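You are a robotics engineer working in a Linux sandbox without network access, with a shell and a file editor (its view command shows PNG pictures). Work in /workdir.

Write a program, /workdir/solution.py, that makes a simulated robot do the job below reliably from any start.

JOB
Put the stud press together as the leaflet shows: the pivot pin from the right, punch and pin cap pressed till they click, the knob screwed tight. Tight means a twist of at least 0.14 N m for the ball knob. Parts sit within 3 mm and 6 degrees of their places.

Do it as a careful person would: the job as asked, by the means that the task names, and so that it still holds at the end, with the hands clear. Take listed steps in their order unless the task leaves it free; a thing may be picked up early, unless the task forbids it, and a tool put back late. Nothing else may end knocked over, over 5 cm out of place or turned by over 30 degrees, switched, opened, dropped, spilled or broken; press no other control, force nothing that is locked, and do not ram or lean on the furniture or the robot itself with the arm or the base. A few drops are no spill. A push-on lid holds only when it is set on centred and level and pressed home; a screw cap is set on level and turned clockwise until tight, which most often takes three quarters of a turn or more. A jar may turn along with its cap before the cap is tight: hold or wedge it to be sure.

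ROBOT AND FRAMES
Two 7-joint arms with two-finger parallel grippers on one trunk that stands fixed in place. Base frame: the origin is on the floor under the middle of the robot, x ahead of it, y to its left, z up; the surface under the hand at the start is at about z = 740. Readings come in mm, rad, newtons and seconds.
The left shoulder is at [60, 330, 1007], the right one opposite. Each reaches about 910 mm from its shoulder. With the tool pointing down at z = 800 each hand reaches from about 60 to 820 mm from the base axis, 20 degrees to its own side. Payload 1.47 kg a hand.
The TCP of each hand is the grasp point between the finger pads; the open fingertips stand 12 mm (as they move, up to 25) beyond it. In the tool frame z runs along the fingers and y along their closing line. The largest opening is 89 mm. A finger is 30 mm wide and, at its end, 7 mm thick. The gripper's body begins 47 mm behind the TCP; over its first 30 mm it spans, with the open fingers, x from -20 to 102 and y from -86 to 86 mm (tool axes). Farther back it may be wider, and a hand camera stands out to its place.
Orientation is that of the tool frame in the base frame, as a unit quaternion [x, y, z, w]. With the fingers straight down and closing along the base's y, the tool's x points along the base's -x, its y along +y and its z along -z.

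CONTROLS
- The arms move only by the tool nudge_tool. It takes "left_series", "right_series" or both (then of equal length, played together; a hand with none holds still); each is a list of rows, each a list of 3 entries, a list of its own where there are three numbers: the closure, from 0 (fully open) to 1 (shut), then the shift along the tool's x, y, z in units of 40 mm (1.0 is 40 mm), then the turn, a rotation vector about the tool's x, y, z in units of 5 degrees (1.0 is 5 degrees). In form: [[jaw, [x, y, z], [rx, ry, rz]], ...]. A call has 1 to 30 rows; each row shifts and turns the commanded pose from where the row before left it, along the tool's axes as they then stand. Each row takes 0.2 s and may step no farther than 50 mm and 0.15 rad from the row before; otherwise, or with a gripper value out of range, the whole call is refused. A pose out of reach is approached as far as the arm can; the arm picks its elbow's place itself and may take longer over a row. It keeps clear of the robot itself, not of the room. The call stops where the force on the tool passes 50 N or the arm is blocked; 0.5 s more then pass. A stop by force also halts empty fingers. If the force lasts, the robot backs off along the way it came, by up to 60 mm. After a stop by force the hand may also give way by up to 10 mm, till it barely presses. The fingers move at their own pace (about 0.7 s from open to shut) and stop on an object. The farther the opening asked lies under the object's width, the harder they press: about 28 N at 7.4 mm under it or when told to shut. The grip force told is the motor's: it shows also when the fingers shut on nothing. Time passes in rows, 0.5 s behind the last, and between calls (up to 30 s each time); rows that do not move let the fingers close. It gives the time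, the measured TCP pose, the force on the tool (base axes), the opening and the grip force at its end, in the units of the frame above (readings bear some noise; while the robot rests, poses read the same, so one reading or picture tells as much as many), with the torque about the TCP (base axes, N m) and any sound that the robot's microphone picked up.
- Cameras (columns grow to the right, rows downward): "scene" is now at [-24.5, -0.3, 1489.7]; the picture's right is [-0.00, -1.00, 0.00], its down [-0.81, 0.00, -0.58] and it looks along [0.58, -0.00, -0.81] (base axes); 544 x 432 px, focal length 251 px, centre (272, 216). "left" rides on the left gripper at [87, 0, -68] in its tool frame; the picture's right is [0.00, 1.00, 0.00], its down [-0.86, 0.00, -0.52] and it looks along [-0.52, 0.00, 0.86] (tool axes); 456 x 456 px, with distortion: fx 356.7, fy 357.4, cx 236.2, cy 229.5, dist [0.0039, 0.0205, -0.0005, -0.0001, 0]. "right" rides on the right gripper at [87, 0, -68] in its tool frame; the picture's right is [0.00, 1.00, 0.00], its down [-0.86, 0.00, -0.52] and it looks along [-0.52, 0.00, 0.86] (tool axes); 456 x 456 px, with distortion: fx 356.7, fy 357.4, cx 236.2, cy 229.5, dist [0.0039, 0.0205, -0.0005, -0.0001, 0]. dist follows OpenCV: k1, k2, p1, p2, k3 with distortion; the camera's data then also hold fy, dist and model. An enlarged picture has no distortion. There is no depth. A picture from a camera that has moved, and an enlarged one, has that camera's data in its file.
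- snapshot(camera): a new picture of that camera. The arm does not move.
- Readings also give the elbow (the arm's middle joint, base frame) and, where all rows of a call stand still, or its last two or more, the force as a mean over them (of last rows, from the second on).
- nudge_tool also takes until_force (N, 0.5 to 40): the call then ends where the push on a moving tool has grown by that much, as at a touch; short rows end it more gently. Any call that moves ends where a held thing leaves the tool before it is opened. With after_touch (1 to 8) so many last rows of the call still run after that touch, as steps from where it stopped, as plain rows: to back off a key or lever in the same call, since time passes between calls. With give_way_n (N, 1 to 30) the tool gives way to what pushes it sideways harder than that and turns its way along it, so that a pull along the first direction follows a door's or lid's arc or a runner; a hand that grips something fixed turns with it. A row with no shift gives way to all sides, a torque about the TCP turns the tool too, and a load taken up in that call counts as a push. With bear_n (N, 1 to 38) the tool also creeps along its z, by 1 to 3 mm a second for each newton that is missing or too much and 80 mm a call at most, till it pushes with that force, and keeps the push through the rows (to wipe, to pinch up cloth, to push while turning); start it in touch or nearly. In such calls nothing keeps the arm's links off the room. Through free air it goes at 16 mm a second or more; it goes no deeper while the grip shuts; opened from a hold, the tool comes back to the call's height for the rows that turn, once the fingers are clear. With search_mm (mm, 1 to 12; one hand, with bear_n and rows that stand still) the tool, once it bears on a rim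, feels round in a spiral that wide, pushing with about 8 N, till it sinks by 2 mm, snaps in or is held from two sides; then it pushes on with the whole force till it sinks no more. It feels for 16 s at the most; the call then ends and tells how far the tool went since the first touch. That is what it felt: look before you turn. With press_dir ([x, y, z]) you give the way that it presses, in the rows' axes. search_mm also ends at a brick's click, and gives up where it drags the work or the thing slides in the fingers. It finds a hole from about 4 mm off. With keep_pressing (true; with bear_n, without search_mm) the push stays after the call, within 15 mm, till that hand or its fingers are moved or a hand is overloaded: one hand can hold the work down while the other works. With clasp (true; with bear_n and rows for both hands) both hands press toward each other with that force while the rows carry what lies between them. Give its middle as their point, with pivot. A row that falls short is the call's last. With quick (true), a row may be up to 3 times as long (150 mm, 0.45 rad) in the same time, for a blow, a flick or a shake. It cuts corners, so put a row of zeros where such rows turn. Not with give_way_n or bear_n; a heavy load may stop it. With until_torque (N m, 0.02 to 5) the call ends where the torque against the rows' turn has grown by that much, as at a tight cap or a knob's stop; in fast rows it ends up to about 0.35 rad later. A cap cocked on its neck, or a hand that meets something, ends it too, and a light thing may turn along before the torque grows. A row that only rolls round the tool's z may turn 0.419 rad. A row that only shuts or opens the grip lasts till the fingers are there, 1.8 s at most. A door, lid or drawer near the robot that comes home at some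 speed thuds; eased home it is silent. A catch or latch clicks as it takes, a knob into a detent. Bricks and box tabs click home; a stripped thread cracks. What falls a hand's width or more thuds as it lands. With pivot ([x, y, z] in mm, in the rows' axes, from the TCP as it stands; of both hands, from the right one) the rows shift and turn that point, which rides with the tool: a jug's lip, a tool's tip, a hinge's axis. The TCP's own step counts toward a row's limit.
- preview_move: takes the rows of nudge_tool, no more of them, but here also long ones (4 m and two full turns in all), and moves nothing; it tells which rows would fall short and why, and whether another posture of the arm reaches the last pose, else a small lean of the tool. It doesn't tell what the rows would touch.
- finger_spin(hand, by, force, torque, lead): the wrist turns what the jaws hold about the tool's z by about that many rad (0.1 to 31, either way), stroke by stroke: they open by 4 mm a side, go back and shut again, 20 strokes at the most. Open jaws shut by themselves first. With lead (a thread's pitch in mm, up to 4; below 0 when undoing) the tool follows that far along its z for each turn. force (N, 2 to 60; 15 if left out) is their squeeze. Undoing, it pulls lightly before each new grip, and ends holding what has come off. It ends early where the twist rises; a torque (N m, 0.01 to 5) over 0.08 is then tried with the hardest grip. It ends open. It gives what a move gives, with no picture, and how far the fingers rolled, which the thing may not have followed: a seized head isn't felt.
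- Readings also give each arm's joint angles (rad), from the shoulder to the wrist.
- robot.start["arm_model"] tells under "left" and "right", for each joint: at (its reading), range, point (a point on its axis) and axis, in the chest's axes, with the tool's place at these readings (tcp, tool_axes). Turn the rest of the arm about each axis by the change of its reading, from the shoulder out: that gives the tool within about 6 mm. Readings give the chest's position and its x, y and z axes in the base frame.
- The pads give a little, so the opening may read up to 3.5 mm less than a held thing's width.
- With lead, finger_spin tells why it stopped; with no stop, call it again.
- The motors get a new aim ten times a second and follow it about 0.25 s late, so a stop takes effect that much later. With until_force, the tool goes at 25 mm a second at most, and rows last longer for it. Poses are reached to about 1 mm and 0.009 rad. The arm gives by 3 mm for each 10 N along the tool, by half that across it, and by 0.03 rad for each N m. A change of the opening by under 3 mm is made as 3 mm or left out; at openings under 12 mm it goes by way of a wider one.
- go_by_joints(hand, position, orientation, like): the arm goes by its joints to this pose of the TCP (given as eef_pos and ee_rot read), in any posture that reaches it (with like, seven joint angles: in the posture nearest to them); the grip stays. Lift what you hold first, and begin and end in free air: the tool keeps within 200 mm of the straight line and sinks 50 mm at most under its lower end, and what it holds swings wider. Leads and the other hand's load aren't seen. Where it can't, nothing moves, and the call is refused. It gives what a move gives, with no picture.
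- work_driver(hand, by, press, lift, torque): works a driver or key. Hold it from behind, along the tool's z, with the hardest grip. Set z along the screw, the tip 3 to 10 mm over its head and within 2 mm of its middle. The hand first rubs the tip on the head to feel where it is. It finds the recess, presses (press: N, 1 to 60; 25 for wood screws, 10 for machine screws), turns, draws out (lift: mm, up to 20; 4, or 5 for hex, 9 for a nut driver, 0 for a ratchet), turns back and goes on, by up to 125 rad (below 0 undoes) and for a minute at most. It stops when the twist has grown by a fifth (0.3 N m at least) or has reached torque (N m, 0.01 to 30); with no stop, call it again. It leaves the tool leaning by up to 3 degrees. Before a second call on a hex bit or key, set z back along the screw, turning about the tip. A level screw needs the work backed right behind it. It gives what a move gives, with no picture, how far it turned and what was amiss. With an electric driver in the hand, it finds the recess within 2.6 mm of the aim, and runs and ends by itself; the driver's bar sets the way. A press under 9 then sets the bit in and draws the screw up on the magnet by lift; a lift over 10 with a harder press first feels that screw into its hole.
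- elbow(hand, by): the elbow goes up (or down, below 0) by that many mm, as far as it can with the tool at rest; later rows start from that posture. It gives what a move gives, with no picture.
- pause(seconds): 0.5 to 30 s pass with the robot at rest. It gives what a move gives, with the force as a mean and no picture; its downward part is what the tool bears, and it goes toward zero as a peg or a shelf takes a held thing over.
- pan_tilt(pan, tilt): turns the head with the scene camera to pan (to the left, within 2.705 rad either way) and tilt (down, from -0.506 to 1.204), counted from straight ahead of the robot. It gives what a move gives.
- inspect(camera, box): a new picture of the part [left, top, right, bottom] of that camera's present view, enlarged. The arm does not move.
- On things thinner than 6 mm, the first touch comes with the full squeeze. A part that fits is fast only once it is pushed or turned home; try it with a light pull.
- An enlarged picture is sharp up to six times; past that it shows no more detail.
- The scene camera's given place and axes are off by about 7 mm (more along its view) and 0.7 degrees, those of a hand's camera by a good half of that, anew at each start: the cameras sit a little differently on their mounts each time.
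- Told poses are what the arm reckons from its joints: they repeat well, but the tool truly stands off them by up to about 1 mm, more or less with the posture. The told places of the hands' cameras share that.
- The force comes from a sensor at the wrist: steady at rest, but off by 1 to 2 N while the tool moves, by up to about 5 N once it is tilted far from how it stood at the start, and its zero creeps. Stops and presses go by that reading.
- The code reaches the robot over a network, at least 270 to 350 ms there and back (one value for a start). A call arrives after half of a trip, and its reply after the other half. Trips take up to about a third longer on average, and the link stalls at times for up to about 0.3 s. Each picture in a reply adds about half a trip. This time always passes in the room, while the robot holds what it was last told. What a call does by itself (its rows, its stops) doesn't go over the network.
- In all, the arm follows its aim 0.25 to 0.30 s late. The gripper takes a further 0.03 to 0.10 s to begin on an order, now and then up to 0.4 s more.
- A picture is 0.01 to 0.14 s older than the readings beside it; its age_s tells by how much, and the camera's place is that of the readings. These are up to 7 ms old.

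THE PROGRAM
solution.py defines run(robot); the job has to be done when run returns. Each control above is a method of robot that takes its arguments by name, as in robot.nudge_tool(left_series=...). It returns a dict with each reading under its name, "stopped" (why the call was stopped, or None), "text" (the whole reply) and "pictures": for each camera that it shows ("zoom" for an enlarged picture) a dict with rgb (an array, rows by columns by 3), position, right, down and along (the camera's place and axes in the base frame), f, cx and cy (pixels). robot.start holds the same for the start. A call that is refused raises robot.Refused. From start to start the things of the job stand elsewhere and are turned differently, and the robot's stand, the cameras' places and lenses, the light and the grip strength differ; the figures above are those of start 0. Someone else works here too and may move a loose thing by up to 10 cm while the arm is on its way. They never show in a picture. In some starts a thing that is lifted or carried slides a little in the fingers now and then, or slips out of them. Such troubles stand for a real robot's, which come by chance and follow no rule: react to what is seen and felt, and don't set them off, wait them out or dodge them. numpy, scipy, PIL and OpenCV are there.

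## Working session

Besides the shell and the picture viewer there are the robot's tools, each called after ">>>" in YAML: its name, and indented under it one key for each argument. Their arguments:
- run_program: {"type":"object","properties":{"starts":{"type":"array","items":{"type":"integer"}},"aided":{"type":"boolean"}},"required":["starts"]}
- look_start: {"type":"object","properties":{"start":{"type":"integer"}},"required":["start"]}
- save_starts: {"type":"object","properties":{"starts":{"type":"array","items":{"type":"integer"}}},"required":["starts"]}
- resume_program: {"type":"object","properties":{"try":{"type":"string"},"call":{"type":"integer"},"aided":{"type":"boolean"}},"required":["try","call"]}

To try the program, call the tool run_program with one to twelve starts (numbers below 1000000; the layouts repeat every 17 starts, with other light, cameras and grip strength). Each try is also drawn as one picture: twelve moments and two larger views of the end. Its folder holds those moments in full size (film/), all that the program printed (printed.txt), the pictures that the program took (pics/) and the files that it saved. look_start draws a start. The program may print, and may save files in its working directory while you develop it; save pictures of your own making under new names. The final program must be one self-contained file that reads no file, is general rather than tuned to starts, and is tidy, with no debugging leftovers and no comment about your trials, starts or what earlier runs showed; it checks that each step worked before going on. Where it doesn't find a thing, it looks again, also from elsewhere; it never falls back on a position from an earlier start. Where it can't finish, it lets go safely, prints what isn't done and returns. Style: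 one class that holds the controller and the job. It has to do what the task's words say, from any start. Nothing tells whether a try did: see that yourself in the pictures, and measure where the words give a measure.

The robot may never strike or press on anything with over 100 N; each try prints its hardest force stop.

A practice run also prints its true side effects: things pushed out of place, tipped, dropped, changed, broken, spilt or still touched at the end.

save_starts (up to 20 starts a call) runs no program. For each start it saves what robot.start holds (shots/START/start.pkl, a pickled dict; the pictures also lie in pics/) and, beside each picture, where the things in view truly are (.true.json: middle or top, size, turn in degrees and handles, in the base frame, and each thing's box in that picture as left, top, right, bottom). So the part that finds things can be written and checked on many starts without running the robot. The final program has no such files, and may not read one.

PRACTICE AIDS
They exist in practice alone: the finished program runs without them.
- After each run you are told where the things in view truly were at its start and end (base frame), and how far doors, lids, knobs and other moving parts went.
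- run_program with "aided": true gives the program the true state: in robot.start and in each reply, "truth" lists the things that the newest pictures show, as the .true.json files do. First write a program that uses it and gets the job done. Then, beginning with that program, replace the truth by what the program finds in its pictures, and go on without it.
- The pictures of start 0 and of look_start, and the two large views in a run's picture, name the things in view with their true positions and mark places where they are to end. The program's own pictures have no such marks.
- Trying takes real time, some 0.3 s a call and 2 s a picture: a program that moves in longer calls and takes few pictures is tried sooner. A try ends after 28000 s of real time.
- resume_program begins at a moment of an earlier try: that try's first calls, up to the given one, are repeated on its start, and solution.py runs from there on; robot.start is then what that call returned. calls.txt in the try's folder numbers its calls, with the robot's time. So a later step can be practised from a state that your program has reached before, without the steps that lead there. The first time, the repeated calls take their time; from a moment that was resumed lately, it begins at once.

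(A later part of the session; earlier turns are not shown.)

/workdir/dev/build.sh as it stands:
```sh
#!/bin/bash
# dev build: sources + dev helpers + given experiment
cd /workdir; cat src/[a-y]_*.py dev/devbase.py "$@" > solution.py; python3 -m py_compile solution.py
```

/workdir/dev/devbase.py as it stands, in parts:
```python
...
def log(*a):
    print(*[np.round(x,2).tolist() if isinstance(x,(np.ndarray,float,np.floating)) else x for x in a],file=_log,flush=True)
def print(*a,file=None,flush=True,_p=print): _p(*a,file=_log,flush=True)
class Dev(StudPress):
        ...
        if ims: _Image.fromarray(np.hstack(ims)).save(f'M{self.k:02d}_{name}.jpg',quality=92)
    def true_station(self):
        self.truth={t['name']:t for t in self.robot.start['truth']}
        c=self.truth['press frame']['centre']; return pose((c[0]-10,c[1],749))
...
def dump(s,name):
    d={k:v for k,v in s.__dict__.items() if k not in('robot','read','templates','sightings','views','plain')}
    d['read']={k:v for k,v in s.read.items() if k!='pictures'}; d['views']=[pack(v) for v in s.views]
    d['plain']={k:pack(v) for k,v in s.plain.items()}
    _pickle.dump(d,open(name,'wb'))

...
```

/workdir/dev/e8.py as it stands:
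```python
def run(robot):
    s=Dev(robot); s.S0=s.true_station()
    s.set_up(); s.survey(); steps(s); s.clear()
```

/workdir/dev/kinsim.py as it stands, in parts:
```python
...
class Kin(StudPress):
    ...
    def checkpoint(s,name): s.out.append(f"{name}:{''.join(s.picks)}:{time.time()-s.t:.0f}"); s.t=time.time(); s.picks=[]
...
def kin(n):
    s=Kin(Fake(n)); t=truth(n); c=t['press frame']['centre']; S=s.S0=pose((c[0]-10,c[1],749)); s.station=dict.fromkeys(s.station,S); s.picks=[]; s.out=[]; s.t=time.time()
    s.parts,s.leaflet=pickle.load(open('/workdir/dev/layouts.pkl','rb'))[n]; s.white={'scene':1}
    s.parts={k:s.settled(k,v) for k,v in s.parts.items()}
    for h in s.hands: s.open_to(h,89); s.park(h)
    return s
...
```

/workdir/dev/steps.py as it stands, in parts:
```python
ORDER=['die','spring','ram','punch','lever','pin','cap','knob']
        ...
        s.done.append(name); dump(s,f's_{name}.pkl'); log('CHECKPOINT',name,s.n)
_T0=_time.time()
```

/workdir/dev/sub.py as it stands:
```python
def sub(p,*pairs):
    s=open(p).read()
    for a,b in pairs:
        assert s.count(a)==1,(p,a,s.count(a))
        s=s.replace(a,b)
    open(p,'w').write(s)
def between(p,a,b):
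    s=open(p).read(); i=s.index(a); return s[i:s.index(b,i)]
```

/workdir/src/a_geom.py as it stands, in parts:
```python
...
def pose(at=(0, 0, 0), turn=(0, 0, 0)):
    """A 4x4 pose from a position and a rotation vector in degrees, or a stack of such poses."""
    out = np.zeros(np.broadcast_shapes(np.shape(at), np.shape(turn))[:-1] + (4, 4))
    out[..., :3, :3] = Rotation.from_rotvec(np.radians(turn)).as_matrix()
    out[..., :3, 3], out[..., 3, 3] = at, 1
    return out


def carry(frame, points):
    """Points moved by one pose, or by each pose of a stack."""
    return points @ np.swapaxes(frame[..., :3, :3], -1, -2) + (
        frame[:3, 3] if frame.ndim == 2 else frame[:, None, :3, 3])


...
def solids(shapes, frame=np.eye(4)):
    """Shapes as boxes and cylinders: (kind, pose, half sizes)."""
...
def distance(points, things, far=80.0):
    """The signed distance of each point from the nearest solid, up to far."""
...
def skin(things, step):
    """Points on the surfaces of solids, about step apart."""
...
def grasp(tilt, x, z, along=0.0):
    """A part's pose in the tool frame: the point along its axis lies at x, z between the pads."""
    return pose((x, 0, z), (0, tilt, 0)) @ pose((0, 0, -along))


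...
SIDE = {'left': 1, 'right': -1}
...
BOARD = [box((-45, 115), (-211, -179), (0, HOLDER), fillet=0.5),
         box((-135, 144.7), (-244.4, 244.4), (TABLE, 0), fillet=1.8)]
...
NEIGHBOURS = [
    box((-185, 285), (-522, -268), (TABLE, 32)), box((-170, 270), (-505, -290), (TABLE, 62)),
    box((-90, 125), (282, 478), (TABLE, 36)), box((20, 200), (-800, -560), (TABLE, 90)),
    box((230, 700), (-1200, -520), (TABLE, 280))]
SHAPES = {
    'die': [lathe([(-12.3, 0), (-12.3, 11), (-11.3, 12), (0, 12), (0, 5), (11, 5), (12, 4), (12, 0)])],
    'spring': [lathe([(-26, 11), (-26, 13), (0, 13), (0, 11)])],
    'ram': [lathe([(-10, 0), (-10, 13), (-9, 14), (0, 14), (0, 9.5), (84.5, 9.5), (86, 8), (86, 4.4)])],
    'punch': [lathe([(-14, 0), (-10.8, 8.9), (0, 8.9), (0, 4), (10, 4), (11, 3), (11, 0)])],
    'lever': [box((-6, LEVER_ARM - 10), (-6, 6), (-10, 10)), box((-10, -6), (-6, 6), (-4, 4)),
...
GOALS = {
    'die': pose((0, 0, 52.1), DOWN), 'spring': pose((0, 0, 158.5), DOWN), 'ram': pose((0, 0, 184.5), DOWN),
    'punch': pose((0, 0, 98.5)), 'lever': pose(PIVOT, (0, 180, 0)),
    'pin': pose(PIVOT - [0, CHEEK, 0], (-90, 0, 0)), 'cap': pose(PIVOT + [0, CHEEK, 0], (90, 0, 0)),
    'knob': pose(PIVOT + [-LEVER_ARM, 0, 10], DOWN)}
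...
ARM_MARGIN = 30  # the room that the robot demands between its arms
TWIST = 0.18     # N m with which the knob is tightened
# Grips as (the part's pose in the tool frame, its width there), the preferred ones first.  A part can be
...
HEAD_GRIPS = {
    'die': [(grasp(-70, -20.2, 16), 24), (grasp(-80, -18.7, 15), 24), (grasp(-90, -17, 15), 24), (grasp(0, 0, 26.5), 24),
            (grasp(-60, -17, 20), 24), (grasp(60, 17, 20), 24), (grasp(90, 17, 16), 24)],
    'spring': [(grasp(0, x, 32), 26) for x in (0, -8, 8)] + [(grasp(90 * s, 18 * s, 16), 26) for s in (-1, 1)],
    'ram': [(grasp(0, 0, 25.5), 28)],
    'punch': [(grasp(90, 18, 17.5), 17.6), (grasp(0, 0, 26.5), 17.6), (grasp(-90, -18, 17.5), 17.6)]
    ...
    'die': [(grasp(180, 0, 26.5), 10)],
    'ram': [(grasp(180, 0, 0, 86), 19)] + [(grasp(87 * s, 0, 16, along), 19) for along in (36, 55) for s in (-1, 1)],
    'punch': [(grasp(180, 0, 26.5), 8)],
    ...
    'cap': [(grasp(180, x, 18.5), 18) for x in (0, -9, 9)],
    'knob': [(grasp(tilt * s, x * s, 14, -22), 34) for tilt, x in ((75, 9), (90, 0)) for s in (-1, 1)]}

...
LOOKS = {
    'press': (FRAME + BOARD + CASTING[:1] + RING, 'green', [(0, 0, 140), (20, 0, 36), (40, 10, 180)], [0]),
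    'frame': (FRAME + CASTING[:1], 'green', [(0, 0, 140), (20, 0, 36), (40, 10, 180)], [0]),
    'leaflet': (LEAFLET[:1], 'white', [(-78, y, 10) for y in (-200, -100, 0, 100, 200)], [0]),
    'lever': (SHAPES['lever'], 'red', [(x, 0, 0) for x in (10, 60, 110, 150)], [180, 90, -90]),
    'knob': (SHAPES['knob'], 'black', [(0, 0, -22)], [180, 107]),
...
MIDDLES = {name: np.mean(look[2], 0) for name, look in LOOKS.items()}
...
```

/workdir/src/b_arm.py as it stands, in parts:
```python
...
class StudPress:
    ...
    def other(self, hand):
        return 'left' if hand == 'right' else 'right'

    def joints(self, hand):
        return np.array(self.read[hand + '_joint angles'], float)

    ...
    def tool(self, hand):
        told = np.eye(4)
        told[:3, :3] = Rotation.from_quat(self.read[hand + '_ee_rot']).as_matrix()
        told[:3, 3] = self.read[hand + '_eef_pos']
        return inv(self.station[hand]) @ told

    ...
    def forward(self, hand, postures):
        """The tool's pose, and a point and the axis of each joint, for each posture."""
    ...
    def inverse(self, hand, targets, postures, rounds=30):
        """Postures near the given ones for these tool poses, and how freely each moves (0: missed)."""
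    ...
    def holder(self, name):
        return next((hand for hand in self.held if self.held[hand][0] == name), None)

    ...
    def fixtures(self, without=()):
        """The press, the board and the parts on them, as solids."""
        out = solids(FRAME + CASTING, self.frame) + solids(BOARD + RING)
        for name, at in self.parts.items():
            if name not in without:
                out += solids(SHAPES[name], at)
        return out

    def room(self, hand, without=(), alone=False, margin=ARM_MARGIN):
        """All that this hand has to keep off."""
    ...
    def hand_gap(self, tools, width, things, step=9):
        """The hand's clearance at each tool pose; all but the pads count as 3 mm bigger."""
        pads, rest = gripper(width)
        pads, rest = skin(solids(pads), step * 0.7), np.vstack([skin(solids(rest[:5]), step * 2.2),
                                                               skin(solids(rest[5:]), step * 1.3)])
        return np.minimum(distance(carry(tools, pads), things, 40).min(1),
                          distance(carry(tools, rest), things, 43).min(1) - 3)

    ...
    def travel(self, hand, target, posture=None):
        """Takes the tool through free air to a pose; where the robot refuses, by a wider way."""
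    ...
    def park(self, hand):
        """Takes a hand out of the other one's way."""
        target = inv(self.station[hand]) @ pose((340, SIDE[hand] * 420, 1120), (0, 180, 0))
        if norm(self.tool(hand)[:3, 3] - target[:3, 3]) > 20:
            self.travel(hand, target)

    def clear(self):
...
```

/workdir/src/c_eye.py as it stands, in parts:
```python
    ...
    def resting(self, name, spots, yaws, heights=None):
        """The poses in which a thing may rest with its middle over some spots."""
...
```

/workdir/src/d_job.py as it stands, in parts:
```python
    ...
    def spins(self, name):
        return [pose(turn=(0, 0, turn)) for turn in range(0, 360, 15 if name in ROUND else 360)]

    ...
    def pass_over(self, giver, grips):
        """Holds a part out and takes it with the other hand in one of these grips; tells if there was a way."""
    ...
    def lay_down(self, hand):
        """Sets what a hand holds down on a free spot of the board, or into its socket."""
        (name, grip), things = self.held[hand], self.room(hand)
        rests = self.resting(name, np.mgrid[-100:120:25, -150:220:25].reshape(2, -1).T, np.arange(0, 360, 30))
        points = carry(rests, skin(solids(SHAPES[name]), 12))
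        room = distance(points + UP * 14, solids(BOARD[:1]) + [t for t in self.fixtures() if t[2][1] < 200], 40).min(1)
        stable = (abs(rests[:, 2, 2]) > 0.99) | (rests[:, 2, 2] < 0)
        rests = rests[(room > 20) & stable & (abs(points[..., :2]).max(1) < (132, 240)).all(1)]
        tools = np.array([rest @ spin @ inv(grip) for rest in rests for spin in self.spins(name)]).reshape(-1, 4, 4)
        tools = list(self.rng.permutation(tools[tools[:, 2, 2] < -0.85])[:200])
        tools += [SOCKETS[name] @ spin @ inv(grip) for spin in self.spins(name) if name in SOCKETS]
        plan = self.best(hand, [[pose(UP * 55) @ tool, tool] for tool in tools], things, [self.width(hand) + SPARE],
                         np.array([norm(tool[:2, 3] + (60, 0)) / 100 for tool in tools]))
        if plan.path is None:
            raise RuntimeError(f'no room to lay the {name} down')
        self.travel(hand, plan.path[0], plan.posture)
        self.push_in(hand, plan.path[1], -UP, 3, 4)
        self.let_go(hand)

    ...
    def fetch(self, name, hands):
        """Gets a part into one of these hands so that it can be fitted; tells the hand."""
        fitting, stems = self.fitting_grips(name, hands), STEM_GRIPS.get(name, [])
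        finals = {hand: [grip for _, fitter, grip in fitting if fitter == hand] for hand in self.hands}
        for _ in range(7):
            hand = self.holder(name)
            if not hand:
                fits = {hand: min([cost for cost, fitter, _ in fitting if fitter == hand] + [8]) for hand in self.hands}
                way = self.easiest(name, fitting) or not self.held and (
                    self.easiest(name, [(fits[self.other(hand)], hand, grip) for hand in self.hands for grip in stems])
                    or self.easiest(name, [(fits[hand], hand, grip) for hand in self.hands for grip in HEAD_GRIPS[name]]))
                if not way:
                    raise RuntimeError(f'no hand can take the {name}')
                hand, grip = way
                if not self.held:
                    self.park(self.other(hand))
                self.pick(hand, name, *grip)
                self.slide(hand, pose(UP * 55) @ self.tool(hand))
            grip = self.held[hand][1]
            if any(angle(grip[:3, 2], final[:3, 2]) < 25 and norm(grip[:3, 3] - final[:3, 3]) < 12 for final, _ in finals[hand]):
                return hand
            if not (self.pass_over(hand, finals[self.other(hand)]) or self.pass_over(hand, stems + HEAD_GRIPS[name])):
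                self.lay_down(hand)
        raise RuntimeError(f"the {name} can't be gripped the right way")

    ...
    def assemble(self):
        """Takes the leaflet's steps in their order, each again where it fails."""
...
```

```bash
cd /workdir && cat > /tmp/d.py <<'EOF'
exec(open('/workdir/dev/kinsim.py').read().split("V=False")[0])
s=kin(8)
for h in s.hands:
    q0=s.joints(h); T=s.tool(h)
    P=lambda q: carry(s.S0,s.forward(h,q[None])[1][0][[3,5]]).round().tolist()
    print(h,q0.round(2).tolist(),P(q0))
    for seed in ([0.6,-0.3,0,1.7,0,1.4,-2],[1.5,-0.5,-0.5,1.7,-0.3,1.6,-2],[1.5,-0.9,-0.5,2,-0.5,1.9,-2],[0,-0.5,0.5,1.7,0.3,1.6,-2]):
        q,e=s.inverse(h,T[None],np.array([seed],float)); print('   ',q[0].round(2).tolist(),e.round(2),P(q[0]))
s=kin(8); s.done=[]
import io
s.assemble(); print([ (s.joints(h).round(1).tolist(), carry(s.S0,s.forward(h,s.joints(h)[None])[1][0][3]).round().tolist()) for h in s.hands])
EOF
OMP_NUM_THREADS=1 python3 /tmp/d.py | uniq
```

```text
left [1.52, -1.33, -0.63, 2.02, -0.81, 2.22, -2.35] [[78.0, 606.0, 1117.0], [287.0, 474.0, 1367.0]]
    [0.98, -0.96, -0.67, 2.09, -0.56, 1.85, -2.75] [0.48] [[-34.0, 528.0, 1209.0], [270.0, 449.0, 1367.0]]
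    [1.29, -1.17, -0.68, 2.05, -0.71, 2.04, -2.53] [0.5] [[21.0, 583.0, 1159.0], [278.0, 464.0, 1367.0]]
    [1.41, -1.26, -0.66, 2.04, -0.76, 2.13, -2.43] [0.52] [[50.0, 598.0, 1137.0], [282.0, 469.0, 1367.0]]
    [0.98, -0.96, -0.67, 2.09, -0.56, 1.85, -2.75] [0.48] [[-34.0, 528.0, 1209.0], [270.0, 449.0, 1367.0]]
right [1.47, -1.3, -0.65, 2.03, -0.79, 2.18, -2.39] [[65.0, -603.0, 1126.0], [285.0, -472.0, 1367.0]]
    [0.98, -0.96, -0.67, 2.09, -0.56, 1.85, -2.75] [0.48] [[-34.0, -528.0, 1209.0], [270.0, -449.0, 1367.0]]
    [1.29, -1.17, -0.68, 2.05, -0.71, 2.04, -2.53] [0.5] [[21.0, -583.0, 1159.0], [278.0, -464.0, 1367.0]]
    [1.41, -1.26, -0.66, 2.04, -0.76, 2.13, -2.43] [0.52] [[50.0, -598.0, 1137.0], [282.0, -469.0, 1367.0]]
    [0.98, -0.96, -0.67, 2.09, -0.55, 1.85, -2.75] [0.48] [[-34.0, -528.0, 1209.0], [270.0, -449.0, 1367.0]]
[([-1.2, -0.7, 0.5, 2.1, 0.3, 1.7, 2.4], [20.0, 167.0, 1253.0]), ([0.3, -0.3, 0.6, 2.0, 0.2, 1.3, 2.1], [16.0, -315.0, 1301.0])]
```

```bash
cd /workdir && python3 - <<'EOF'
exec(open('dev/sub.py').read())
sub('src/b_arm.py',('''        target = inv(self.station[hand]) @ pose((340, SIDE[hand] * 420, 1120), (0, 180, 0))
        if norm(self.tool(hand)[:3, 3] - target[:3, 3]) > 20:
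            self.travel(hand, target)
''','''        if abs(self.joints(hand) - PARKED).max() > 0.2:
            self.travel(hand, self.forward(hand, PARKED[None])[0][0], PARKED)
'''),("Takes a hand out of the other one's way.","Takes an arm out of the other one's way and out of the head's view."))
sub('src/a_geom.py',("TWIST = 0.18 ","PARKED = np.array([1.5, -1.3, -0.65, 2.0, -0.8, 2.2, -2.35])  # either arm's joints, with its elbow out\nTWIST = 0.18 "))
s=open('dev/devbase.py').read()
s=s.replace("    def true_station(self):","    def checkpoint(self,name):\n        dump(self,f's_{name}.pkl'); log('CHECKPOINT',name,self.n,round(_time.time()-_T0))\n    def true_station(self):").replace("NAMES={","_T0=_time.time()\nNAMES={'press frame':'frame',")
open('dev/devbase.py','w').write(s)
open('dev/e8.py','w').write('''def run(robot):
    s=Dev(robot)
    if 'truth' in robot.start: s.S0=s.true_station()
    s.run()
''')
EOF
cat > dev/kinrand.py <<'EOF'
# random displaced / fallen parts: can they be fetched?
exec(open('/workdir/dev/kinsim.py').read().split("V=False")[0])
seed=int(sys.argv[1]); rng=np.random.default_rng(seed); ORDER=list(SHAPES); t0=time.time()
while time.time()-t0<float(sys.argv[2]):
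    n=rng.integers(17); name=rng.choice(sys.argv[3:] or ORDER); s=kin(n)
    for k in ORDER[:ORDER.index(name)]:
        if not(name=='pin' and k=='lever'): s.parts[k]=GOALS[k]
    mid=carry(s.parts.pop(name),MIDDLES[name])
    while True:
        a,r=rng.uniform(0,6.3),rng.uniform(0,100); spot=mid[:2]+r*np.array([np.cos(a),np.sin(a)])
        rests=s.resting(name,spot[None],[rng.uniform(0,360)]); k=rng.integers(len(rests)); at=rests[k]; tilt=LOOKS[name][3][k]
        if name=='ram' and tilt in(65,45): continue
        P=carry(at,skin(solids(SHAPES[name]),4))
        obst=[t for t in s.fixtures() if t[2][1]<200]+solids(NEIGHBOURS+s.leaflet)
        if distance(P,obst).min()>12 and distance(P,solids(BOARD)).min()>-0.6: break
    s.parts[name]=at; t=time.time()
    try: s.fetch(name,{'lever':['left'],'cap':['left'],'pin':['right']}.get(name,s.hands)); r='ok'
    except RuntimeError as e: r='FAIL '+str(e)
    print(name,tilt,r,'L',n,spot.round().tolist(),'yaw',round(np.degrees(np.arctan2(at[1,0],at[0,0]))),'gap',round(float(distance(P,obst).min())),''.join(s.picks),round(time.time()-t),flush=True)
EOF
export OMP_NUM_THREADS=1 OPENBLAS_NUM_THREADS=1; (timeout 575 python3 dev/kinrand.py 1 500 > /tmp/k1.txt 2>&1 &) ; timeout 570 python3 dev/kinsim.py 1 2 3 5 6 8 9 13 14 15 > /tmp/k2.txt 2>&1; sleep 100; cat /tmp/k2.txt; grep -c " ok " /tmp/k1.txt; grep -v " ok " /tmp/k1.txt | sort
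```

```text
1 die:r0:3 spring:r1:3 ram:l1r0:5 punch:r1l5r0l0:12 lever:l0r0:5 cap:l2:4 knob:l0:4 262 35
2 die:r0:3 spring:l1:3 ram:l1r0:5 punch:l1r5l0r0:13 lever:l2r0:5 cap:l0:4 knob:l0:3 242 36
3 die:l0:3 spring:l1:3 ram:l2r0:4 punch:r1l5r0l0:10 lever:l4r0:5 cap:l0:4 knob:l0:4 250 33
5 die:r0:3 spring:l1:3 ram:l1r0:5 punch:r1l5r0l0:10 lever:l2r0:4 cap:l0:4 knob:l0:3 262 32
6 die:l0:3 spring:l1:4 ram:l1r0:5 punch:r1l5r0l0:10 lever:l0r0:5 cap:l0:4 knob:l0:3 251 32
8 die:r0:3 spring:l1:3 ram:r2l0:4 punch:r1l5r0l0:11 lever:l0r0:6 cap:l0:5 knob:r0:3 261 35
9 die:r0:3 spring:r1:3 ram:l3r0:5 punch:r1l5r0l0:11 lever:l0r0:6 cap:l0:5 knob:l0:3 270 35
13 die:r3l7r0:12 spring:l1:3 ram:r1l0:5 punch:r1l5r0l0:10 lever:l0r0:5 cap:l0:4 knob:l0:3 286 43
14 die:l0:3 spring:l0:4 ram:r1l0:5 punch:r1l5r0l0:11 lever:l0r0:5 cap:r9l0:8 knob:l0:3 281 38
15 die:r0:3 spring:l1:3 ram:l1r0:5 punch:r1l5r0l0:10 lever:l0r0:5 cap:l0:4 knob:l0:3 256 33
45
cap 90 FAIL no hand can take the cap L 11 [55.0, 254.0] yaw -18 gap 19  2
cap 90 FAIL no hand can take the cap L 16 [9.0, 181.0] yaw -112 gap 17  2
die 90 FAIL no hand can take the die L 16 [-61.0, -241.0] yaw 12 gap 15  1
die 90 FAIL no hand can take the die L 4 [-35.0, -150.0] yaw -134 gap 12  1
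knob 107 FAIL the knob can't be gripped the right way L 10 [-47.0, 173.0] yaw 24 gap 80 l4v[-4, 125]l4v[11, 143]l4v[-50, 146]l4v[-100, 121]l4v[0, 121]l4v[-4, 125]l4v[-32, 89] 75
knob 107 FAIL the knob can't be gripped the right way L 13 [-92.0, 121.0] yaw -111 gap 49 l3v[-93, 136]l3v[-96, 100]l3v[-100, 79]l3v[-118, 89]l3v[-18, 89]l3v[-93, 89]l3v[-50, 79] 72
pin 0 FAIL the pin can't be gripped the right way L 0 [15.0, -243.0] yaw -179 gap 15 r5l1r5l1r5l1r5l1 37
pin 0 FAIL the pin can't be gripped the right way L 0 [163.0, -203.0] yaw -61 gap 38 r5l1r5l1r5l1r5l1 36
pin 0 FAIL the pin can't be gripped the right way L 12 [176.0, -151.0] yaw -166 gap 57 r5l1r5l1r5l1r5l1 36
pin 0 FAIL the pin can't be gripped the right way L 13 [33.0, -241.0] yaw 47 gap 17 r5l1r5l1r5l1r5l1 38
pin 0 FAIL the pin can't be gripped the right way L 3 [160.0, -206.0] yaw -46 gap 35 r5l1r5l1r5l1r5l1 37
punch 115 FAIL no hand can take the punch L 1 [71.0, -242.0] yaw 94 gap 17  1
punch 90 FAIL no hand can take the punch L 11 [-31.0, -152.0] yaw -142 gap 14  1
punch 90 FAIL no hand can take the punch L 15 [70.0, -120.0] yaw 121 gap 46  1
punch 90 FAIL no hand can take the punch L 16 [71.0, -244.0] yaw -70 gap 15  1
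punch 90 FAIL no hand can take the punch L 4 [11.0, -146.0] yaw 144 gap 14  1
ram 0 FAIL no hand can take the ram L 11 [249.0, -8.0] yaw -35 gap 63  1
ram 0 FAIL no hand can take the ram L 14 [208.0, 47.0] yaw -106 gap 37  1
spring 90 FAIL no hand can take the spring L 13 [188.0, 68.0] yaw -58 gap 31  1
spring 90 FAIL no hand can take the spring L 4 [-156.0, 249.0] yaw -27 gap 55  1
```

```bash
cd /workdir && for n in 4 10 16; do stat -c '%y %n' runs/037_start$n/s_die.pkl runs/037_start$n/s_punch.pkl | cut -c12-19,36-; done; python3 - <<'EOF'
exec(open('dev/sub.py').read())
sub('src/a_geom.py',
("[(grasp(tilt * s, x * s, 14, -22), 34) for tilt, x in ((75, 9), (90, 0)) for s in (-1, 1)]}","[(grasp(tilt * s, 0, 16, -22), 34) for tilt in (40, 50) for s in (-1, 1)]}"),
("[(grasp(87 * s, 0, 16, along), 19) for along in (36, 55) for s in (-1, 1)],","\n           [(grasp(tilt * s, 0, z, along), 19) for tilt, z, along in ((87, 16, 36), (87, 16, 55), (135, 8, 68)) for s in (-1, 1)],"),
("[(grasp(90 * s, 18 * s, 16), 26) for s in (-1, 1)],","\n              [(grasp(tilt * s, 18 * s, z), 26) for tilt, z in ((90, 16), (70, 21)) for s in (-1, 1)],"))
s=open('src/a_geom.py').read().replace(" + \n           [","\n           + [").replace(" + \n              [","\n              + ["); open('src/a_geom.py','w').write(s)
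sub('src/d_job.py',
("tools[:, 2, 2] < -0.85])[:200])","tools[:, 2, 2] < -0.6])[:300])"),
("np.array([norm(tool[:2, 3] + (60, 0)) / 100 for tool in tools]))","np.array([norm(tool[:2, 3] + (60, 0)) / 100 + 3 * norm((tool @ grip)[:2, 2]) for tool in tools]))"),
("        for _ in range(7):\n            hand = self.holder(name)","        for turn in range(8):\n            hand = self.holder(name)"),
("            if not (self.pass_over(hand, finals[self.other(hand)]) or self.pass_over(hand, stems + HEAD_GRIPS[name])):",
 "            if name == 'knob' or not (self.pass_over(hand, finals[self.other(hand)])\n                                      or turn % 4 < 3 and self.pass_over(hand, stems + HEAD_GRIPS[name])):"))
sub('dev/devbase.py',("round(_time.time()-_T0))","round(_time.time()-_T0),'cpu',round(_time.process_time()),'MB',__import__('resource').getrusage(0).ru_maxrss//1024)"))
EOF
cat > /tmp/d.py <<'EOF'
exec(open('/workdir/dev/kinsim.py').read().split("V=False")[0])
s=kin(15); name='punch'
for k in list(SHAPES)[:3]: s.parts[k]=GOALS[k]
at=s.parts[name]=s.resting(name,np.array([[70.,-120]]),[121])[0]; print(at.round(2))
for grip,w in HEAD_GRIPS[name]:
    paths=np.array([at@sp@inv(grip) for sp in s.spins(name)]); print([round(float(s.hand_gap(paths,ww,s.room('right',[name],True)).max()),1) for ww in (w,w+12)])
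EOF
OMP_NUM_THREADS=1 python3 /tmp/d.py
```

```text
23:14:06 runs/037_start4/s_die.pkl
23:21:45 runs/037_start4/s_punch.pkl
23:14:19 runs/037_start10/s_die.pkl
23:21:32 runs/037_start10/s_punch.pkl
23:13:54 runs/037_start16/s_die.pkl
23:22:45 runs/037_start16/s_punch.pkl
[[  -0.52   -0.      0.86   71.29]
 [   0.86   -0.      0.52 -119.23]
 [   0.      1.      0.      8.76]
 [   0.      0.      0.      1.  ]]
[1.6, 0.2]
[-39.2, -39.2]
[1.6, 0.2]
[-6.6, -6.6]
[-3.7, -4.0]
```

```bash
cd /workdir; OMP_NUM_THREADS=1 timeout 300 python3 dev/kinrand.py 5 40 knob; dev/build.sh dev/e8.py; nproc; env | grep -i thread
```

```text
knob 107 ok L 11 [-109.0, 106.0] yaw 103 gap 34 r1 2
knob 180 ok L 16 [-45.0, 175.0] yaw 16 gap 80 l0 2
knob 180 ok L 0 [-2.0, 95.0] yaw 84 gap 23 l0 2
knob 180 ok L 4 [101.0, 166.0] yaw -56 gap 18 l0 2
knob 180 ok L 1 [-148.0, 169.0] yaw 22 gap 80 r0 2
knob 107 ok L 16 [-26.0, 235.0] yaw 23 gap 30 l5v[-50, -100]r0 5
knob 107 FAIL the knob can't be gripped the right way L 6 [11.0, 144.0] yaw -38 gap 36 l6v[-118, 89]l6v[-25, 104]l6v[-121, 100]l6v[-11, 107]l6v[-93, 89]l6v[36, 107]l6v[46, 100]l6v[-68, 89] 14
knob 107 FAIL the knob can't be gripped the right way L 15 [-12.0, 142.0] yaw 0 gap 57 l6v[-50, 79]l6v[-50, 79]l6v[-36, 107]l6v[-36, 82]l6v[-121, 100]l6v[-68, 139]l6v[-18, 89]l6v[-96, 100] 14
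2
```

```bash
cd /workdir && python3 - <<'EOF'
exec(open('dev/sub.py').read())
sub('src/a_geom.py',("[(grasp(tilt * s, 0, 16, -22), 34) for tilt in (40, 50) for s in (-1, 1)]}","[(grasp(-tilt, x, 16, -22), 34) for tilt in (40, 50) for x in (0, -6)]}"))
EOF
OMP_NUM_THREADS=1 timeout 300 python3 dev/kinrand.py 5 70 knob | grep "knob 107"; dev/build.sh dev/e8.py
```

```text
knob 107 ok L 11 [-109.0, 106.0] yaw 103 gap 34 r1 2
knob 107 ok L 16 [-26.0, 235.0] yaw 23 gap 30 l5v[0, 100]l0 4
knob 107 ok L 6 [11.0, 144.0] yaw -38 gap 36 l5v[-50, -100]r0 4
knob 107 ok L 15 [-12.0, 142.0] yaw 0 gap 57 l5v[0, 100]l0 4
knob 107 ok L 0 [-86.0, 102.0] yaw 117 gap 30 l3v[-25, 100]l0 4
knob 107 ok L 5 [-107.0, 115.0] yaw -109 gap 43 l5v[-50, -100]r0 4
knob 107 ok L 14 [-126.0, 202.0] yaw 144 gap 63 l1 1
knob 107 FAIL no hand can take the knob L 3 [-9.0, 87.0] yaw -93 gap 15  1
knob 107 FAIL no hand can take the knob L 3 [6.0, 88.0] yaw -111 gap 16  1
knob 107 ok L 10 [39.0, 171.0] yaw -55 gap 28 l5v[-50, -100]r0 4
knob 107 ok L 2 [-122.0, 98.0] yaw -51 gap 29 l3v[-25, 125]l0 4
knob 107 ok L 14 [-27.0, 173.0] yaw 93 gap 74 l3v[-75, 100]l0 4
knob 107 ok L 8 [-117.0, 144.0] yaw -49 gap 70 l3v[-25, 125]l0 3
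knob 107 ok L 4 [7.0, 181.0] yaw 1 gap 52 l6v[25, 100]l0 3
knob 107 FAIL no hand can take the knob L 5 [-170.0, 100.0] yaw -109 gap 62  1
```

>>> run_program:
  starts: [34,35,37,43,47,48]
  aided: true

```text
start 34: the program crashed; ended at 76 s after 53 calls; force stops 0; side effects: none; picture: runs/038_start34/film.png
truly, at the start (base frame, mm): cup die middle [450.0, -235.0, 791.0], turned -90.0 degrees; return spring middle [640.0, 61.0, 752.0], turned -87.0 degrees; press ram middle [516.0, 111.0, 797.0], turned -79.0 degrees; press lever middle [477.0, -155.0, 765.0], turned -90.0 degrees; pivot pin middle [560.0, -235.0, 777.0], turned 90.0 degrees; stud punch middle [505.0, -235.0, 792.0], turned -90.0 degrees; pin cap middle [463.0, 137.0, 756.0], turned -43.0 degrees; ball knob middle [403.0, 54.0, 768.0], turned -170.0 degrees; press frame middle [480.0, -40.0, 857.0], turned -90.0 degrees; press board middle [475.0, -40.0, 765.0], turned -90.0 degrees; yellow t-shirt middle [410.0, -427.0, 766.0], its own corners (two of the hem, then the upper outer ends) [[466.0, -382.0, 760.0], [464.0, -414.0, 745.0], [407.0, -399.0, 745.0], [464.0, -531.0, 745.0]], the middle of its top edge [376.0, -443.0, 748.0], 23% lying open; folded teal t-shirt middle [485.0, 336.0, 770.0], turned -89.0 degrees; folded teal t-shirt middle [491.0, 342.0, 750.0], turned -91.0 degrees; shirt tray middle [520.0, -435.0, 760.0], turned -90.0 degrees; red t-shirt middle [636.0, -427.0, 767.0], its own corners (two of the hem, then the upper outer ends) [[725.0, -408.0, 746.0], [654.0, -349.0, 759.0], [580.0, -340.0, 755.0], [671.0, -529.0, 745.0]], the middle of its top edge [528.0, -395.0, 758.0], 24% lying open
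truly, at the end (base frame, mm): cup die middle [450.0, -235.0, 791.0], turned -90.0 degrees; return spring middle [640.0, 61.0, 752.0], turned -87.0 degrees; press ram middle [516.0, 111.0, 797.0], turned -79.0 degrees; press lever middle [477.0, -155.0, 765.0], turned -90.0 degrees; pivot pin middle [560.0, -235.0, 777.0], turned 90.0 degrees; stud punch middle [505.0, -235.0, 792.0], turned -90.0 degrees; pin cap middle [463.0, 137.0, 756.0], turned -43.0 degrees; ball knob middle [403.0, 54.0, 768.0], turned -170.0 degrees; yellow t-shirt middle [410.0, -427.0, 766.0], its own corners (two of the hem, then the upper outer ends) [[466.0, -382.0, 760.0], [464.0, -414.0, 745.0], [407.0, -399.0, 745.0], [464.0, -531.0, 745.0]], the middle of its top edge [376.0, -443.0, 748.0], 23% lying open; folded teal t-shirt middle [485.0, 336.0, 770.0], turned -89.0 degrees; folded teal t-shirt middle [491.0, 342.0, 750.0], turned -91.0 degrees; shirt tray middle [520.0, -435.0, 760.0], turned -90.0 degrees
Traceback (most recent call last):
  File "solution.py", line 1647, in run
    s.run()
    ~~~~~^^
  File "solution.py", line 1556, in run
    self.assemble()
    ~~~~~~~~~~~~~^^
  File "solution.py", line 1531, in assemble
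    self.follow_frame()
    ~~~~~~~~~~~~~~~~~^^
  File "solution.py", line 933, in follow_frame
    self.note('frame', [view], self.frame, rough, at, _, shares)
    ~~~~~~~~~^^^^^^^^^^^^^^^^^^^^^^^^^^^^^^^^^^^^^^^^^^^^^^^^^^^
  File "solution.py", line 1597, in note
    p=carry(T,outline(LOOKS[nm][0],(inv(T)@E)[:3,3],1.0)[0]); p=p[cover(p,E[:3,3],self.screens(v,nm)+(solids(SHAPES[name],fine) if nm=='press' else []),1.5)==0]
                                                                                                             ~~~~~~^^^^^^
KeyError: 'frame'

start 35: the program crashed; ended at 80 s after 53 calls; force stops 0; side effects: none; picture: runs/038_start35/film.png
truly, at the start (base frame, mm): cup die middle [400.0, -185.0, 791.0], turned -90.0 degrees; return spring middle [308.0, 117.0, 762.0], turned -117.0 degrees; press ram middle [399.0, 244.0, 797.0], turned 9.0 degrees; press lever middle [355.0, -98.0, 765.0], turned -108.0 degrees; pivot pin middle [510.0, -185.0, 777.0], turned 90.0 degrees; stud punch middle [455.0, -185.0, 792.0], turned -90.0 degrees; pin cap middle [276.0, 169.0, 747.0], turned 164.0 degrees; ball knob middle [340.0, 177.0, 768.0], turned -152.0 degrees; press frame middle [430.0, 10.0, 857.0], turned -90.0 degrees; press board middle [425.0, 10.0, 765.0], turned -90.0 degrees; yellow t-shirt middle [360.0, -377.0, 766.0], its own corners (two of the hem, then the upper outer ends) [[416.0, -332.0, 760.0], [413.0, -364.0, 745.0], [357.0, -349.0, 745.0], [414.0, -481.0, 745.0]], the middle of its top edge [326.0, -393.0, 748.0], 23% lying open; shirt tray middle [470.0, -385.0, 760.0], turned -90.0 degrees; red t-shirt middle [585.0, -378.0, 767.0], its own corners (two of the hem, then the upper outer ends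) [[674.0, -358.0, 746.0], [604.0, -299.0, 759.0], [530.0, -290.0, 755.0], [620.0, -479.0, 745.0]], the middle of its top edge [478.0, -345.0, 758.0], 24% lying open; folded teal t-shirt middle [435.0, 386.0, 770.0], turned -89.0 degrees; folded teal t-shirt middle [441.0, 391.0, 750.0], turned -91.0 degrees
truly, at the end (base frame, mm): cup die middle [400.0, -185.0, 791.0], turned -90.0 degrees; return spring middle [308.0, 117.0, 762.0], turned -117.0 degrees; press ram middle [399.0, 244.0, 797.0], turned 9.0 degrees; press lever middle [355.0, -98.0, 765.0], turned -108.0 degrees; pivot pin middle [510.0, -185.0, 777.0], turned 90.0 degrees; stud punch middle [455.0, -185.0, 792.0], turned -90.0 degrees; pin cap middle [276.0, 169.0, 747.0], turned 164.0 degrees; ball knob middle [340.0, 177.0, 768.0], turned -152.0 degrees; yellow t-shirt middle [360.0, -377.0, 766.0], its own corners (two of the hem, then the upper outer ends) [[416.0, -332.0, 760.0], [413.0, -364.0, 745.0], [357.0, -349.0, 745.0], [414.0, -481.0, 745.0]], the middle of its top edge [326.0, -393.0, 748.0], 23% lying open; folded teal t-shirt middle [435.0, 386.0, 770.0], turned -89.0 degrees; folded teal t-shirt middle [441.0, 391.0, 750.0], turned -91.0 degrees; shirt tray middle [470.0, -385.0, 760.0], turned -90.0 degrees; address label middle [533.0, -635.0, 815.0], turned -90.0 degrees; red t-shirt middle [585.0, -378.0, 767.0], its own corners (two of the hem, then the upper outer ends) [[674.0, -358.0, 746.0], [604.0, -299.0, 759.0], [530.0, -290.0, 755.0], [620.0, -479.0, 745.0]], the middle of its top edge [478.0, -345.0, 758.0], 24% lying open
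Traceback (most recent call last):
  File "solution.py", line 1647, in run
    s.run()
    ~~~~~^^
  File "solution.py", line 1556, in run
    self.assemble()
    ~~~~~~~~~~~~~^^
  File "solution.py", line 1531, in assemble
    self.follow_frame()
    ~~~~~~~~~~~~~~~~~^^
  File "solution.py", line 933, in follow_frame
    self.note('frame', [view], self.frame, rough, at, _, shares)
    ~~~~~~~~~^^^^^^^^^^^^^^^^^^^^^^^^^^^^^^^^^^^^^^^^^^^^^^^^^^^
  File "solution.py", line 1597, in note
    p=carry(T,outline(LOOKS[nm][0],(inv(T)@E)[:3,3],1.0)[0]); p=p[cover(p,E[:3,3],self.screens(v,nm)+(solids(SHAPES[name],fine) if nm=='press' else []),1.5)==0]
                                                                                                             ~~~~~~^^^^^^
KeyError: 'frame'

start 37: the program crashed; ended at 79 s after 53 calls; force stops 0; side effects: none; picture: runs/038_start37/film.png
truly, at the start (base frame, mm): cup die middle [450.0, -235.0, 791.0], turned -90.0 degrees; return spring middle [347.0, 101.0, 762.0], turned -147.0 degrees; press ram middle [673.0, 196.0, 752.0], turned 105.0 degrees; press lever middle [425.0, -187.0, 765.0], turned 95.0 degrees; pivot pin middle [560.0, -235.0, 777.0], turned 90.0 degrees; stud punch middle [505.0, -235.0, 792.0], turned -90.0 degrees; pin cap middle [430.0, 110.0, 756.0], turned 60.0 degrees; ball knob middle [483.0, 56.0, 768.0], turned -88.0 degrees; press frame middle [480.0, -40.0, 857.0], turned -90.0 degrees; press board middle [475.0, -40.0, 765.0], turned -90.0 degrees; yellow t-shirt middle [410.0, -427.0, 766.0], its own corners (two of the hem, then the upper outer ends) [[466.0, -382.0, 760.0], [464.0, -414.0, 745.0], [407.0, -399.0, 745.0], [464.0, -531.0, 745.0]], the middle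 of its top edge [376.0, -443.0, 748.0], 23% lying open; folded teal t-shirt middle [485.0, 336.0, 770.0], turned -89.0 degrees; folded teal t-shirt middle [491.0, 342.0, 750.0], turned -91.0 degrees; shirt tray middle [520.0, -435.0, 760.0], turned -90.0 degrees; red t-shirt middle [636.0, -427.0, 767.0], its own corners (two of the hem, then the upper outer ends) [[725.0, -408.0, 746.0], [654.0, -349.0, 759.0], [580.0, -340.0, 755.0], [671.0, -529.0, 745.0]], the middle of its top edge [528.0, -395.0, 758.0], 24% lying open
truly, at the end (base frame, mm): cup die middle [450.0, -235.0, 791.0], turned -90.0 degrees; return spring middle [347.0, 101.0, 762.0], turned -147.0 degrees; press ram middle [673.0, 196.0, 752.0], turned 105.0 degrees; press lever middle [425.0, -187.0, 765.0], turned 95.0 degrees; pivot pin middle [560.0, -235.0, 777.0], turned 90.0 degrees; stud punch middle [505.0, -235.0, 792.0], turned -90.0 degrees; pin cap middle [430.0, 110.0, 756.0], turned 60.0 degrees; ball knob middle [483.0, 56.0, 768.0], turned -88.0 degrees; yellow t-shirt middle [410.0, -427.0, 766.0], its own corners (two of the hem, then the upper outer ends) [[466.0, -382.0, 760.0], [464.0, -414.0, 745.0], [407.0, -399.0, 745.0], [464.0, -531.0, 745.0]], the middle of its top edge [376.0, -443.0, 748.0], 23% lying open; folded teal t-shirt middle [485.0, 336.0, 770.0], turned -89.0 degrees; folded teal t-shirt middle [491.0, 342.0, 750.0], turned -91.0 degrees; shirt tray middle [520.0, -435.0, 760.0], turned -90.0 degrees
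Traceback (most recent call last):
  File "solution.py", line 1647, in run
    s.run()
    ~~~~~^^
  File "solution.py", line 1556, in run
    self.assemble()
    ~~~~~~~~~~~~~^^
  File "solution.py", line 1531, in assemble
    self.follow_frame()
    ~~~~~~~~~~~~~~~~~^^
  File "solution.py", line 933, in follow_frame
    self.note('frame', [view], self.frame, rough, at, _, shares)
    ~~~~~~~~~^^^^^^^^^^^^^^^^^^^^^^^^^^^^^^^^^^^^^^^^^^^^^^^^^^^
  File "solution.py", line 1597, in note
    p=carry(T,outline(LOOKS[nm][0],(inv(T)@E)[:3,3],1.0)[0]); p=p[cover(p,E[:3,3],self.screens(v,nm)+(solids(SHAPES[name],fine) if nm=='press' else []),1.5)==0]
                                                                                                             ~~~~~~^^^^^^
KeyError: 'frame'

start 43: the program crashed; ended at 81 s after 53 calls; force stops 0; side effects: none; picture: runs/038_start43/film.png
truly, at the start (base frame, mm): cup die middle [400.0, -135.0, 791.0], turned -90.0 degrees; return spring middle [309.0, 245.0, 762.0], turned -35.0 degrees; press ram middle [612.0, 200.0, 782.0], turned 156.0 degrees; press lever middle [427.0, -55.0, 765.0], turned -90.0 degrees; pivot pin middle [510.0, -135.0, 777.0], turned 90.0 degrees; stud punch middle [455.0, -135.0, 792.0], turned -90.0 degrees; pin cap middle [373.0, 218.0, 756.0], turned 91.0 degrees; ball knob middle [296.0, 159.0, 768.0], turned 26.0 degrees; press frame middle [430.0, 60.0, 857.0], turned -90.0 degrees; yellow t-shirt middle [360.0, -327.0, 766.0], its own corners (two of the hem, then the upper outer ends) [[416.0, -282.0, 760.0], [414.0, -314.0, 745.0], [357.0, -299.0, 745.0], [414.0, -431.0, 745.0]], the middle of its top edge [326.0, -343.0, 748.0], 23% lying open; press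 board middle [425.0, 60.0, 765.0], turned -90.0 degrees; shirt tray middle [470.0, -335.0, 760.0], turned -90.0 degrees; folded teal t-shirt middle [435.0, 436.0, 770.0], turned -89.0 degrees; red t-shirt middle [585.0, -327.0, 767.0], its own corners (two of the hem, then the upper outer ends) [[675.0, -308.0, 746.0], [604.0, -249.0, 759.0], [530.0, -240.0, 755.0], [621.0, -429.0, 745.0]], the middle of its top edge [478.0, -295.0, 758.0], 24% lying open
truly, at the end (base frame, mm): cup die middle [400.0, -135.0, 791.0], turned -90.0 degrees; return spring middle [309.0, 245.0, 762.0], turned -35.0 degrees; press ram middle [612.0, 200.0, 782.0], turned 156.0 degrees; press lever middle [427.0, -55.0, 765.0], turned -90.0 degrees; pivot pin middle [510.0, -135.0, 777.0], turned 90.0 degrees; stud punch middle [455.0, -135.0, 792.0], turned -90.0 degrees; pin cap middle [373.0, 218.0, 756.0], turned 91.0 degrees; ball knob middle [296.0, 159.0, 768.0], turned 26.0 degrees; folded teal t-shirt middle [435.0, 436.0, 770.0], turned -89.0 degrees; yellow t-shirt middle [360.0, -327.0, 766.0], its own corners (two of the hem, then the upper outer ends) [[416.0, -282.0, 760.0], [414.0, -314.0, 745.0], [357.0, -299.0, 745.0], [414.0, -431.0, 745.0]], the middle of its top edge [326.0, -343.0, 748.0], 23% lying open; folded teal t-shirt middle [441.0, 442.0, 750.0], turned -91.0 degrees; address label middle [533.0, -585.0, 815.0], turned -90.0 degrees; shirt tray middle [470.0, -335.0, 760.0], turned -90.0 degrees; brown mailer left inner wall middle [365.0, -631.0, 741.0], turned to 0.0 degrees (shut 90.0, open 0.0); red t-shirt middle [585.0, -327.0, 767.0], its own corners (two of the hem, then the upper outer ends) [[675.0, -308.0, 746.0], [604.0, -249.0, 759.0], [530.0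, -240.0, 755.0], [621.0, -429.0, 745.0]], the middle of its top edge [478.0, -295.0, 758.0], 24% lying open; label feeder middle [576.0, -585.0, 777.0], turned -90.0 degrees
truly, parts that move: brown mailer left inner wall turns from 90 (shut) to 0 (open) degrees: 0 at the start, 0 to 0 on the way, 0 at the end
Traceback (most recent call last):
  File "solution.py", line 1647, in run
    s.run()
    ~~~~~^^
  File "solution.py", line 1556, in run
    self.assemble()
    ~~~~~~~~~~~~~^^
  File "solution.py", line 1531, in assemble
    self.follow_frame()
    ~~~~~~~~~~~~~~~~~^^
  File "solution.py", line 933, in follow_frame
    self.note('frame', [view], self.frame, rough, at, _, shares)
    ~~~~~~~~~^^^^^^^^^^^^^^^^^^^^^^^^^^^^^^^^^^^^^^^^^^^^^^^^^^^
  File "solution.py", line 1597, in note
    p=carry(T,outline(LOOKS[nm][0],(inv(T)@E)[:3,3],1.0)[0]); p=p[cover(p,E[:3,3],self.screens(v,nm)+(solids(SHAPES[name],fine) if nm=='press' else []),1.5)==0]
                                                                                                             ~~~~~~^^^^^^
KeyError: 'frame'

start 47: the program crashed; ended at 81 s after 53 calls; force stops 0; side effects: none; picture: runs/038_start47/film.png
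truly, at the start (base frame, mm): cup die middle [450.0, -235.0, 791.0], turned -90.0 degrees; return spring middle [606.0, 110.0, 762.0], turned 57.0 degrees; press ram middle [373.0, -184.0, 797.0], turned 72.0 degrees; press lever middle [513.0, -167.0, 765.0], turned -100.0 degrees; pivot pin middle [560.0, -235.0, 777.0], turned 90.0 degrees; stud punch middle [505.0, -235.0, 792.0], turned -90.0 degrees; pin cap middle [446.0, 133.0, 756.0], turned 144.0 degrees; ball knob middle [320.0, 114.0, 759.0], turned -110.0 degrees; yellow t-shirt middle [410.0, -427.0, 766.0], its own corners (two of the hem, then the upper outer ends) [[466.0, -382.0, 760.0], [464.0, -414.0, 745.0], [407.0, -399.0, 745.0], [464.0, -531.0, 745.0]], the middle of its top edge [376.0, -443.0, 748.0], 23% lying open; shirt tray middle [520.0, -435.0, 760.0], turned -90.0 degrees; press frame middle [480.0, -40.0, 857.0], turned -90.0 degrees; red t-shirt middle [636.0, -427.0, 767.0], its own corners (two of the hem, then the upper outer ends) [[725.0, -408.0, 746.0], [654.0, -349.0, 759.0], [580.0, -340.0, 755.0], [671.0, -529.0, 745.0]], the middle of its top edge [528.0, -395.0, 758.0], 24% lying open; press board middle [475.0, -40.0, 765.0], turned -90.0 degrees; folded teal t-shirt middle [485.0, 336.0, 770.0], turned -89.0 degrees; folded teal t-shirt middle [491.0, 342.0, 750.0], turned -91.0 degrees; address label middle [583.0, -685.0, 815.0], turned -90.0 degrees
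truly, at the end (base frame, mm): cup die middle [450.0, -235.0, 791.0], turned -90.0 degrees; return spring middle [606.0, 110.0, 762.0], turned 57.0 degrees; press ram middle [373.0, -184.0, 797.0], turned 72.0 degrees; press lever middle [513.0, -167.0, 765.0], turned -100.0 degrees; pivot pin middle [560.0, -235.0, 777.0], turned 90.0 degrees; stud punch middle [505.0, -235.0, 792.0], turned -90.0 degrees; pin cap middle [446.0, 133.0, 756.0], turned 144.0 degrees; ball knob middle [320.0, 114.0, 759.0], turned -110.0 degrees; yellow t-shirt middle [410.0, -427.0, 766.0], its own corners (two of the hem, then the upper outer ends) [[466.0, -382.0, 760.0], [464.0, -414.0, 745.0], [407.0, -399.0, 745.0], [464.0, -531.0, 745.0]], the middle of its top edge [376.0, -443.0, 748.0], 23% lying open; folded teal t-shirt middle [485.0, 336.0, 770.0], turned -89.0 degrees; folded teal t-shirt middle [491.0, 342.0, 750.0], turned -91.0 degrees; shirt tray middle [520.0, -435.0, 760.0], turned -90.0 degrees
Traceback (most recent call last):
  File "solution.py", line 1647, in run
    s.run()
    ~~~~~^^
  File "solution.py", line 1556, in run
    self.assemble()
    ~~~~~~~~~~~~~^^
  File "solution.py", line 1531, in assemble
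    self.follow_frame()
    ~~~~~~~~~~~~~~~~~^^
  File "solution.py", line 933, in follow_frame
    self.note('frame', [view], self.frame, rough, at, _, shares)
    ~~~~~~~~~^^^^^^^^^^^^^^^^^^^^^^^^^^^^^^^^^^^^^^^^^^^^^^^^^^^
  File "solution.py", line 1597, in note
    p=carry(T,outline(LOOKS[nm][0],(inv(T)@E)[:3,3],1.0)[0]); p=p[cover(p,E[:3,3],self.screens(v,nm)+(solids(SHAPES[name],fine) if nm=='press' else []),1.5)==0]
                                                                                                             ~~~~~~^^^^^^
KeyError: 'frame'

start 48: the program crashed; ended at 81 s after 53 calls; force stops 0; side effects: none; picture: runs/038_start48/film.png
truly, at the start (base frame, mm): cup die middle [500.0, -235.0, 791.0], turned -90.0 degrees; return spring middle [532.0, 55.0, 762.0], turned -90.0 degrees; press ram middle [680.0, -50.0, 788.0], turned -31.0 degrees; press lever middle [527.0, -155.0, 765.0], turned -90.0 degrees; pivot pin middle [610.0, -235.0, 777.0], turned 90.0 degrees; stud punch middle [555.0, -235.0, 792.0], turned -90.0 degrees; pin cap middle [352.0, 127.0, 747.0], turned 54.0 degrees; ball knob middle [459.0, 92.0, 768.0], turned 16.0 degrees; press frame middle [530.0, -40.0, 857.0], turned -90.0 degrees; folded teal t-shirt middle [535.0, 336.0, 770.0], turned -89.0 degrees; folded teal t-shirt middle [541.0, 342.0, 750.0], turned -91.0 degrees; press board middle [525.0, -40.0, 765.0], turned -90.0 degrees; yellow t-shirt middle [460.0, -427.0, 766.0], its own corners (two of the hem, then the upper outer ends) [[516.0, -382.0, 760.0], [514.0, -414.0, 745.0], [457.0, -399.0, 745.0], [514.0, -531.0, 745.0]], the middle of its top edge [426.0, -443.0, 748.0], 23% lying open; shirt tray middle [570.0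, -435.0, 760.0], turned -90.0 degrees; stud press leaflet middle [821.0, 223.0, 873.0], turned -93.0 degrees
truly, at the end (base frame, mm): cup die middle [500.0, -235.0, 791.0], turned -90.0 degrees; return spring middle [532.0, 55.0, 762.0], turned -90.0 degrees; press ram middle [680.0, -50.0, 788.0], turned -31.0 degrees; press lever middle [527.0, -155.0, 765.0], turned -90.0 degrees; pivot pin middle [610.0, -235.0, 777.0], turned 90.0 degrees; stud punch middle [555.0, -235.0, 792.0], turned -90.0 degrees; pin cap middle [352.0, 127.0, 747.0], turned 54.0 degrees; ball knob middle [459.0, 92.0, 768.0], turned 16.0 degrees; yellow t-shirt middle [460.0, -427.0, 766.0], its own corners (two of the hem, then the upper outer ends) [[516.0, -382.0, 760.0], [514.0, -414.0, 745.0], [457.0, -399.0, 745.0], [514.0, -531.0, 745.0]], the middle of its top edge [426.0, -443.0, 748.0], 23% lying open; folded teal t-shirt middle [535.0, 336.0, 770.0], turned -89.0 degrees; folded teal t-shirt middle [541.0, 342.0, 750.0], turned -91.0 degrees; shirt tray middle [570.0, -435.0, 760.0], turned -90.0 degrees
Traceback (most recent call last):
  File "solution.py", line 1647, in run
    s.run()
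    ~~~~~^^
  File "solution.py", line 1556, in run
    self.assemble()
    ~~~~~~~~~~~~~^^
  File "solution.py", line 1531, in assemble
    self.follow_frame()
    ~~~~~~~~~~~~~~~~~^^
  File "solution.py", line 933, in follow_frame
    self.note('frame', [view], self.frame, rough, at, _, shares)
    ~~~~~~~~~^^^^^^^^^^^^^^^^^^^^^^^^^^^^^^^^^^^^^^^^^^^^^^^^^^^
  File "solution.py", line 1597, in note
    p=carry(T,outline(LOOKS[nm][0],(inv(T)@E)[:3,3],1.0)[0]); p=p[cover(p,E[:3,3],self.screens(v,nm)+(solids(SHAPES[name],fine) if nm=='press' else []),1.5)==0]
                                                                                                             ~~~~~~^^^^^^
KeyError: 'frame'
```

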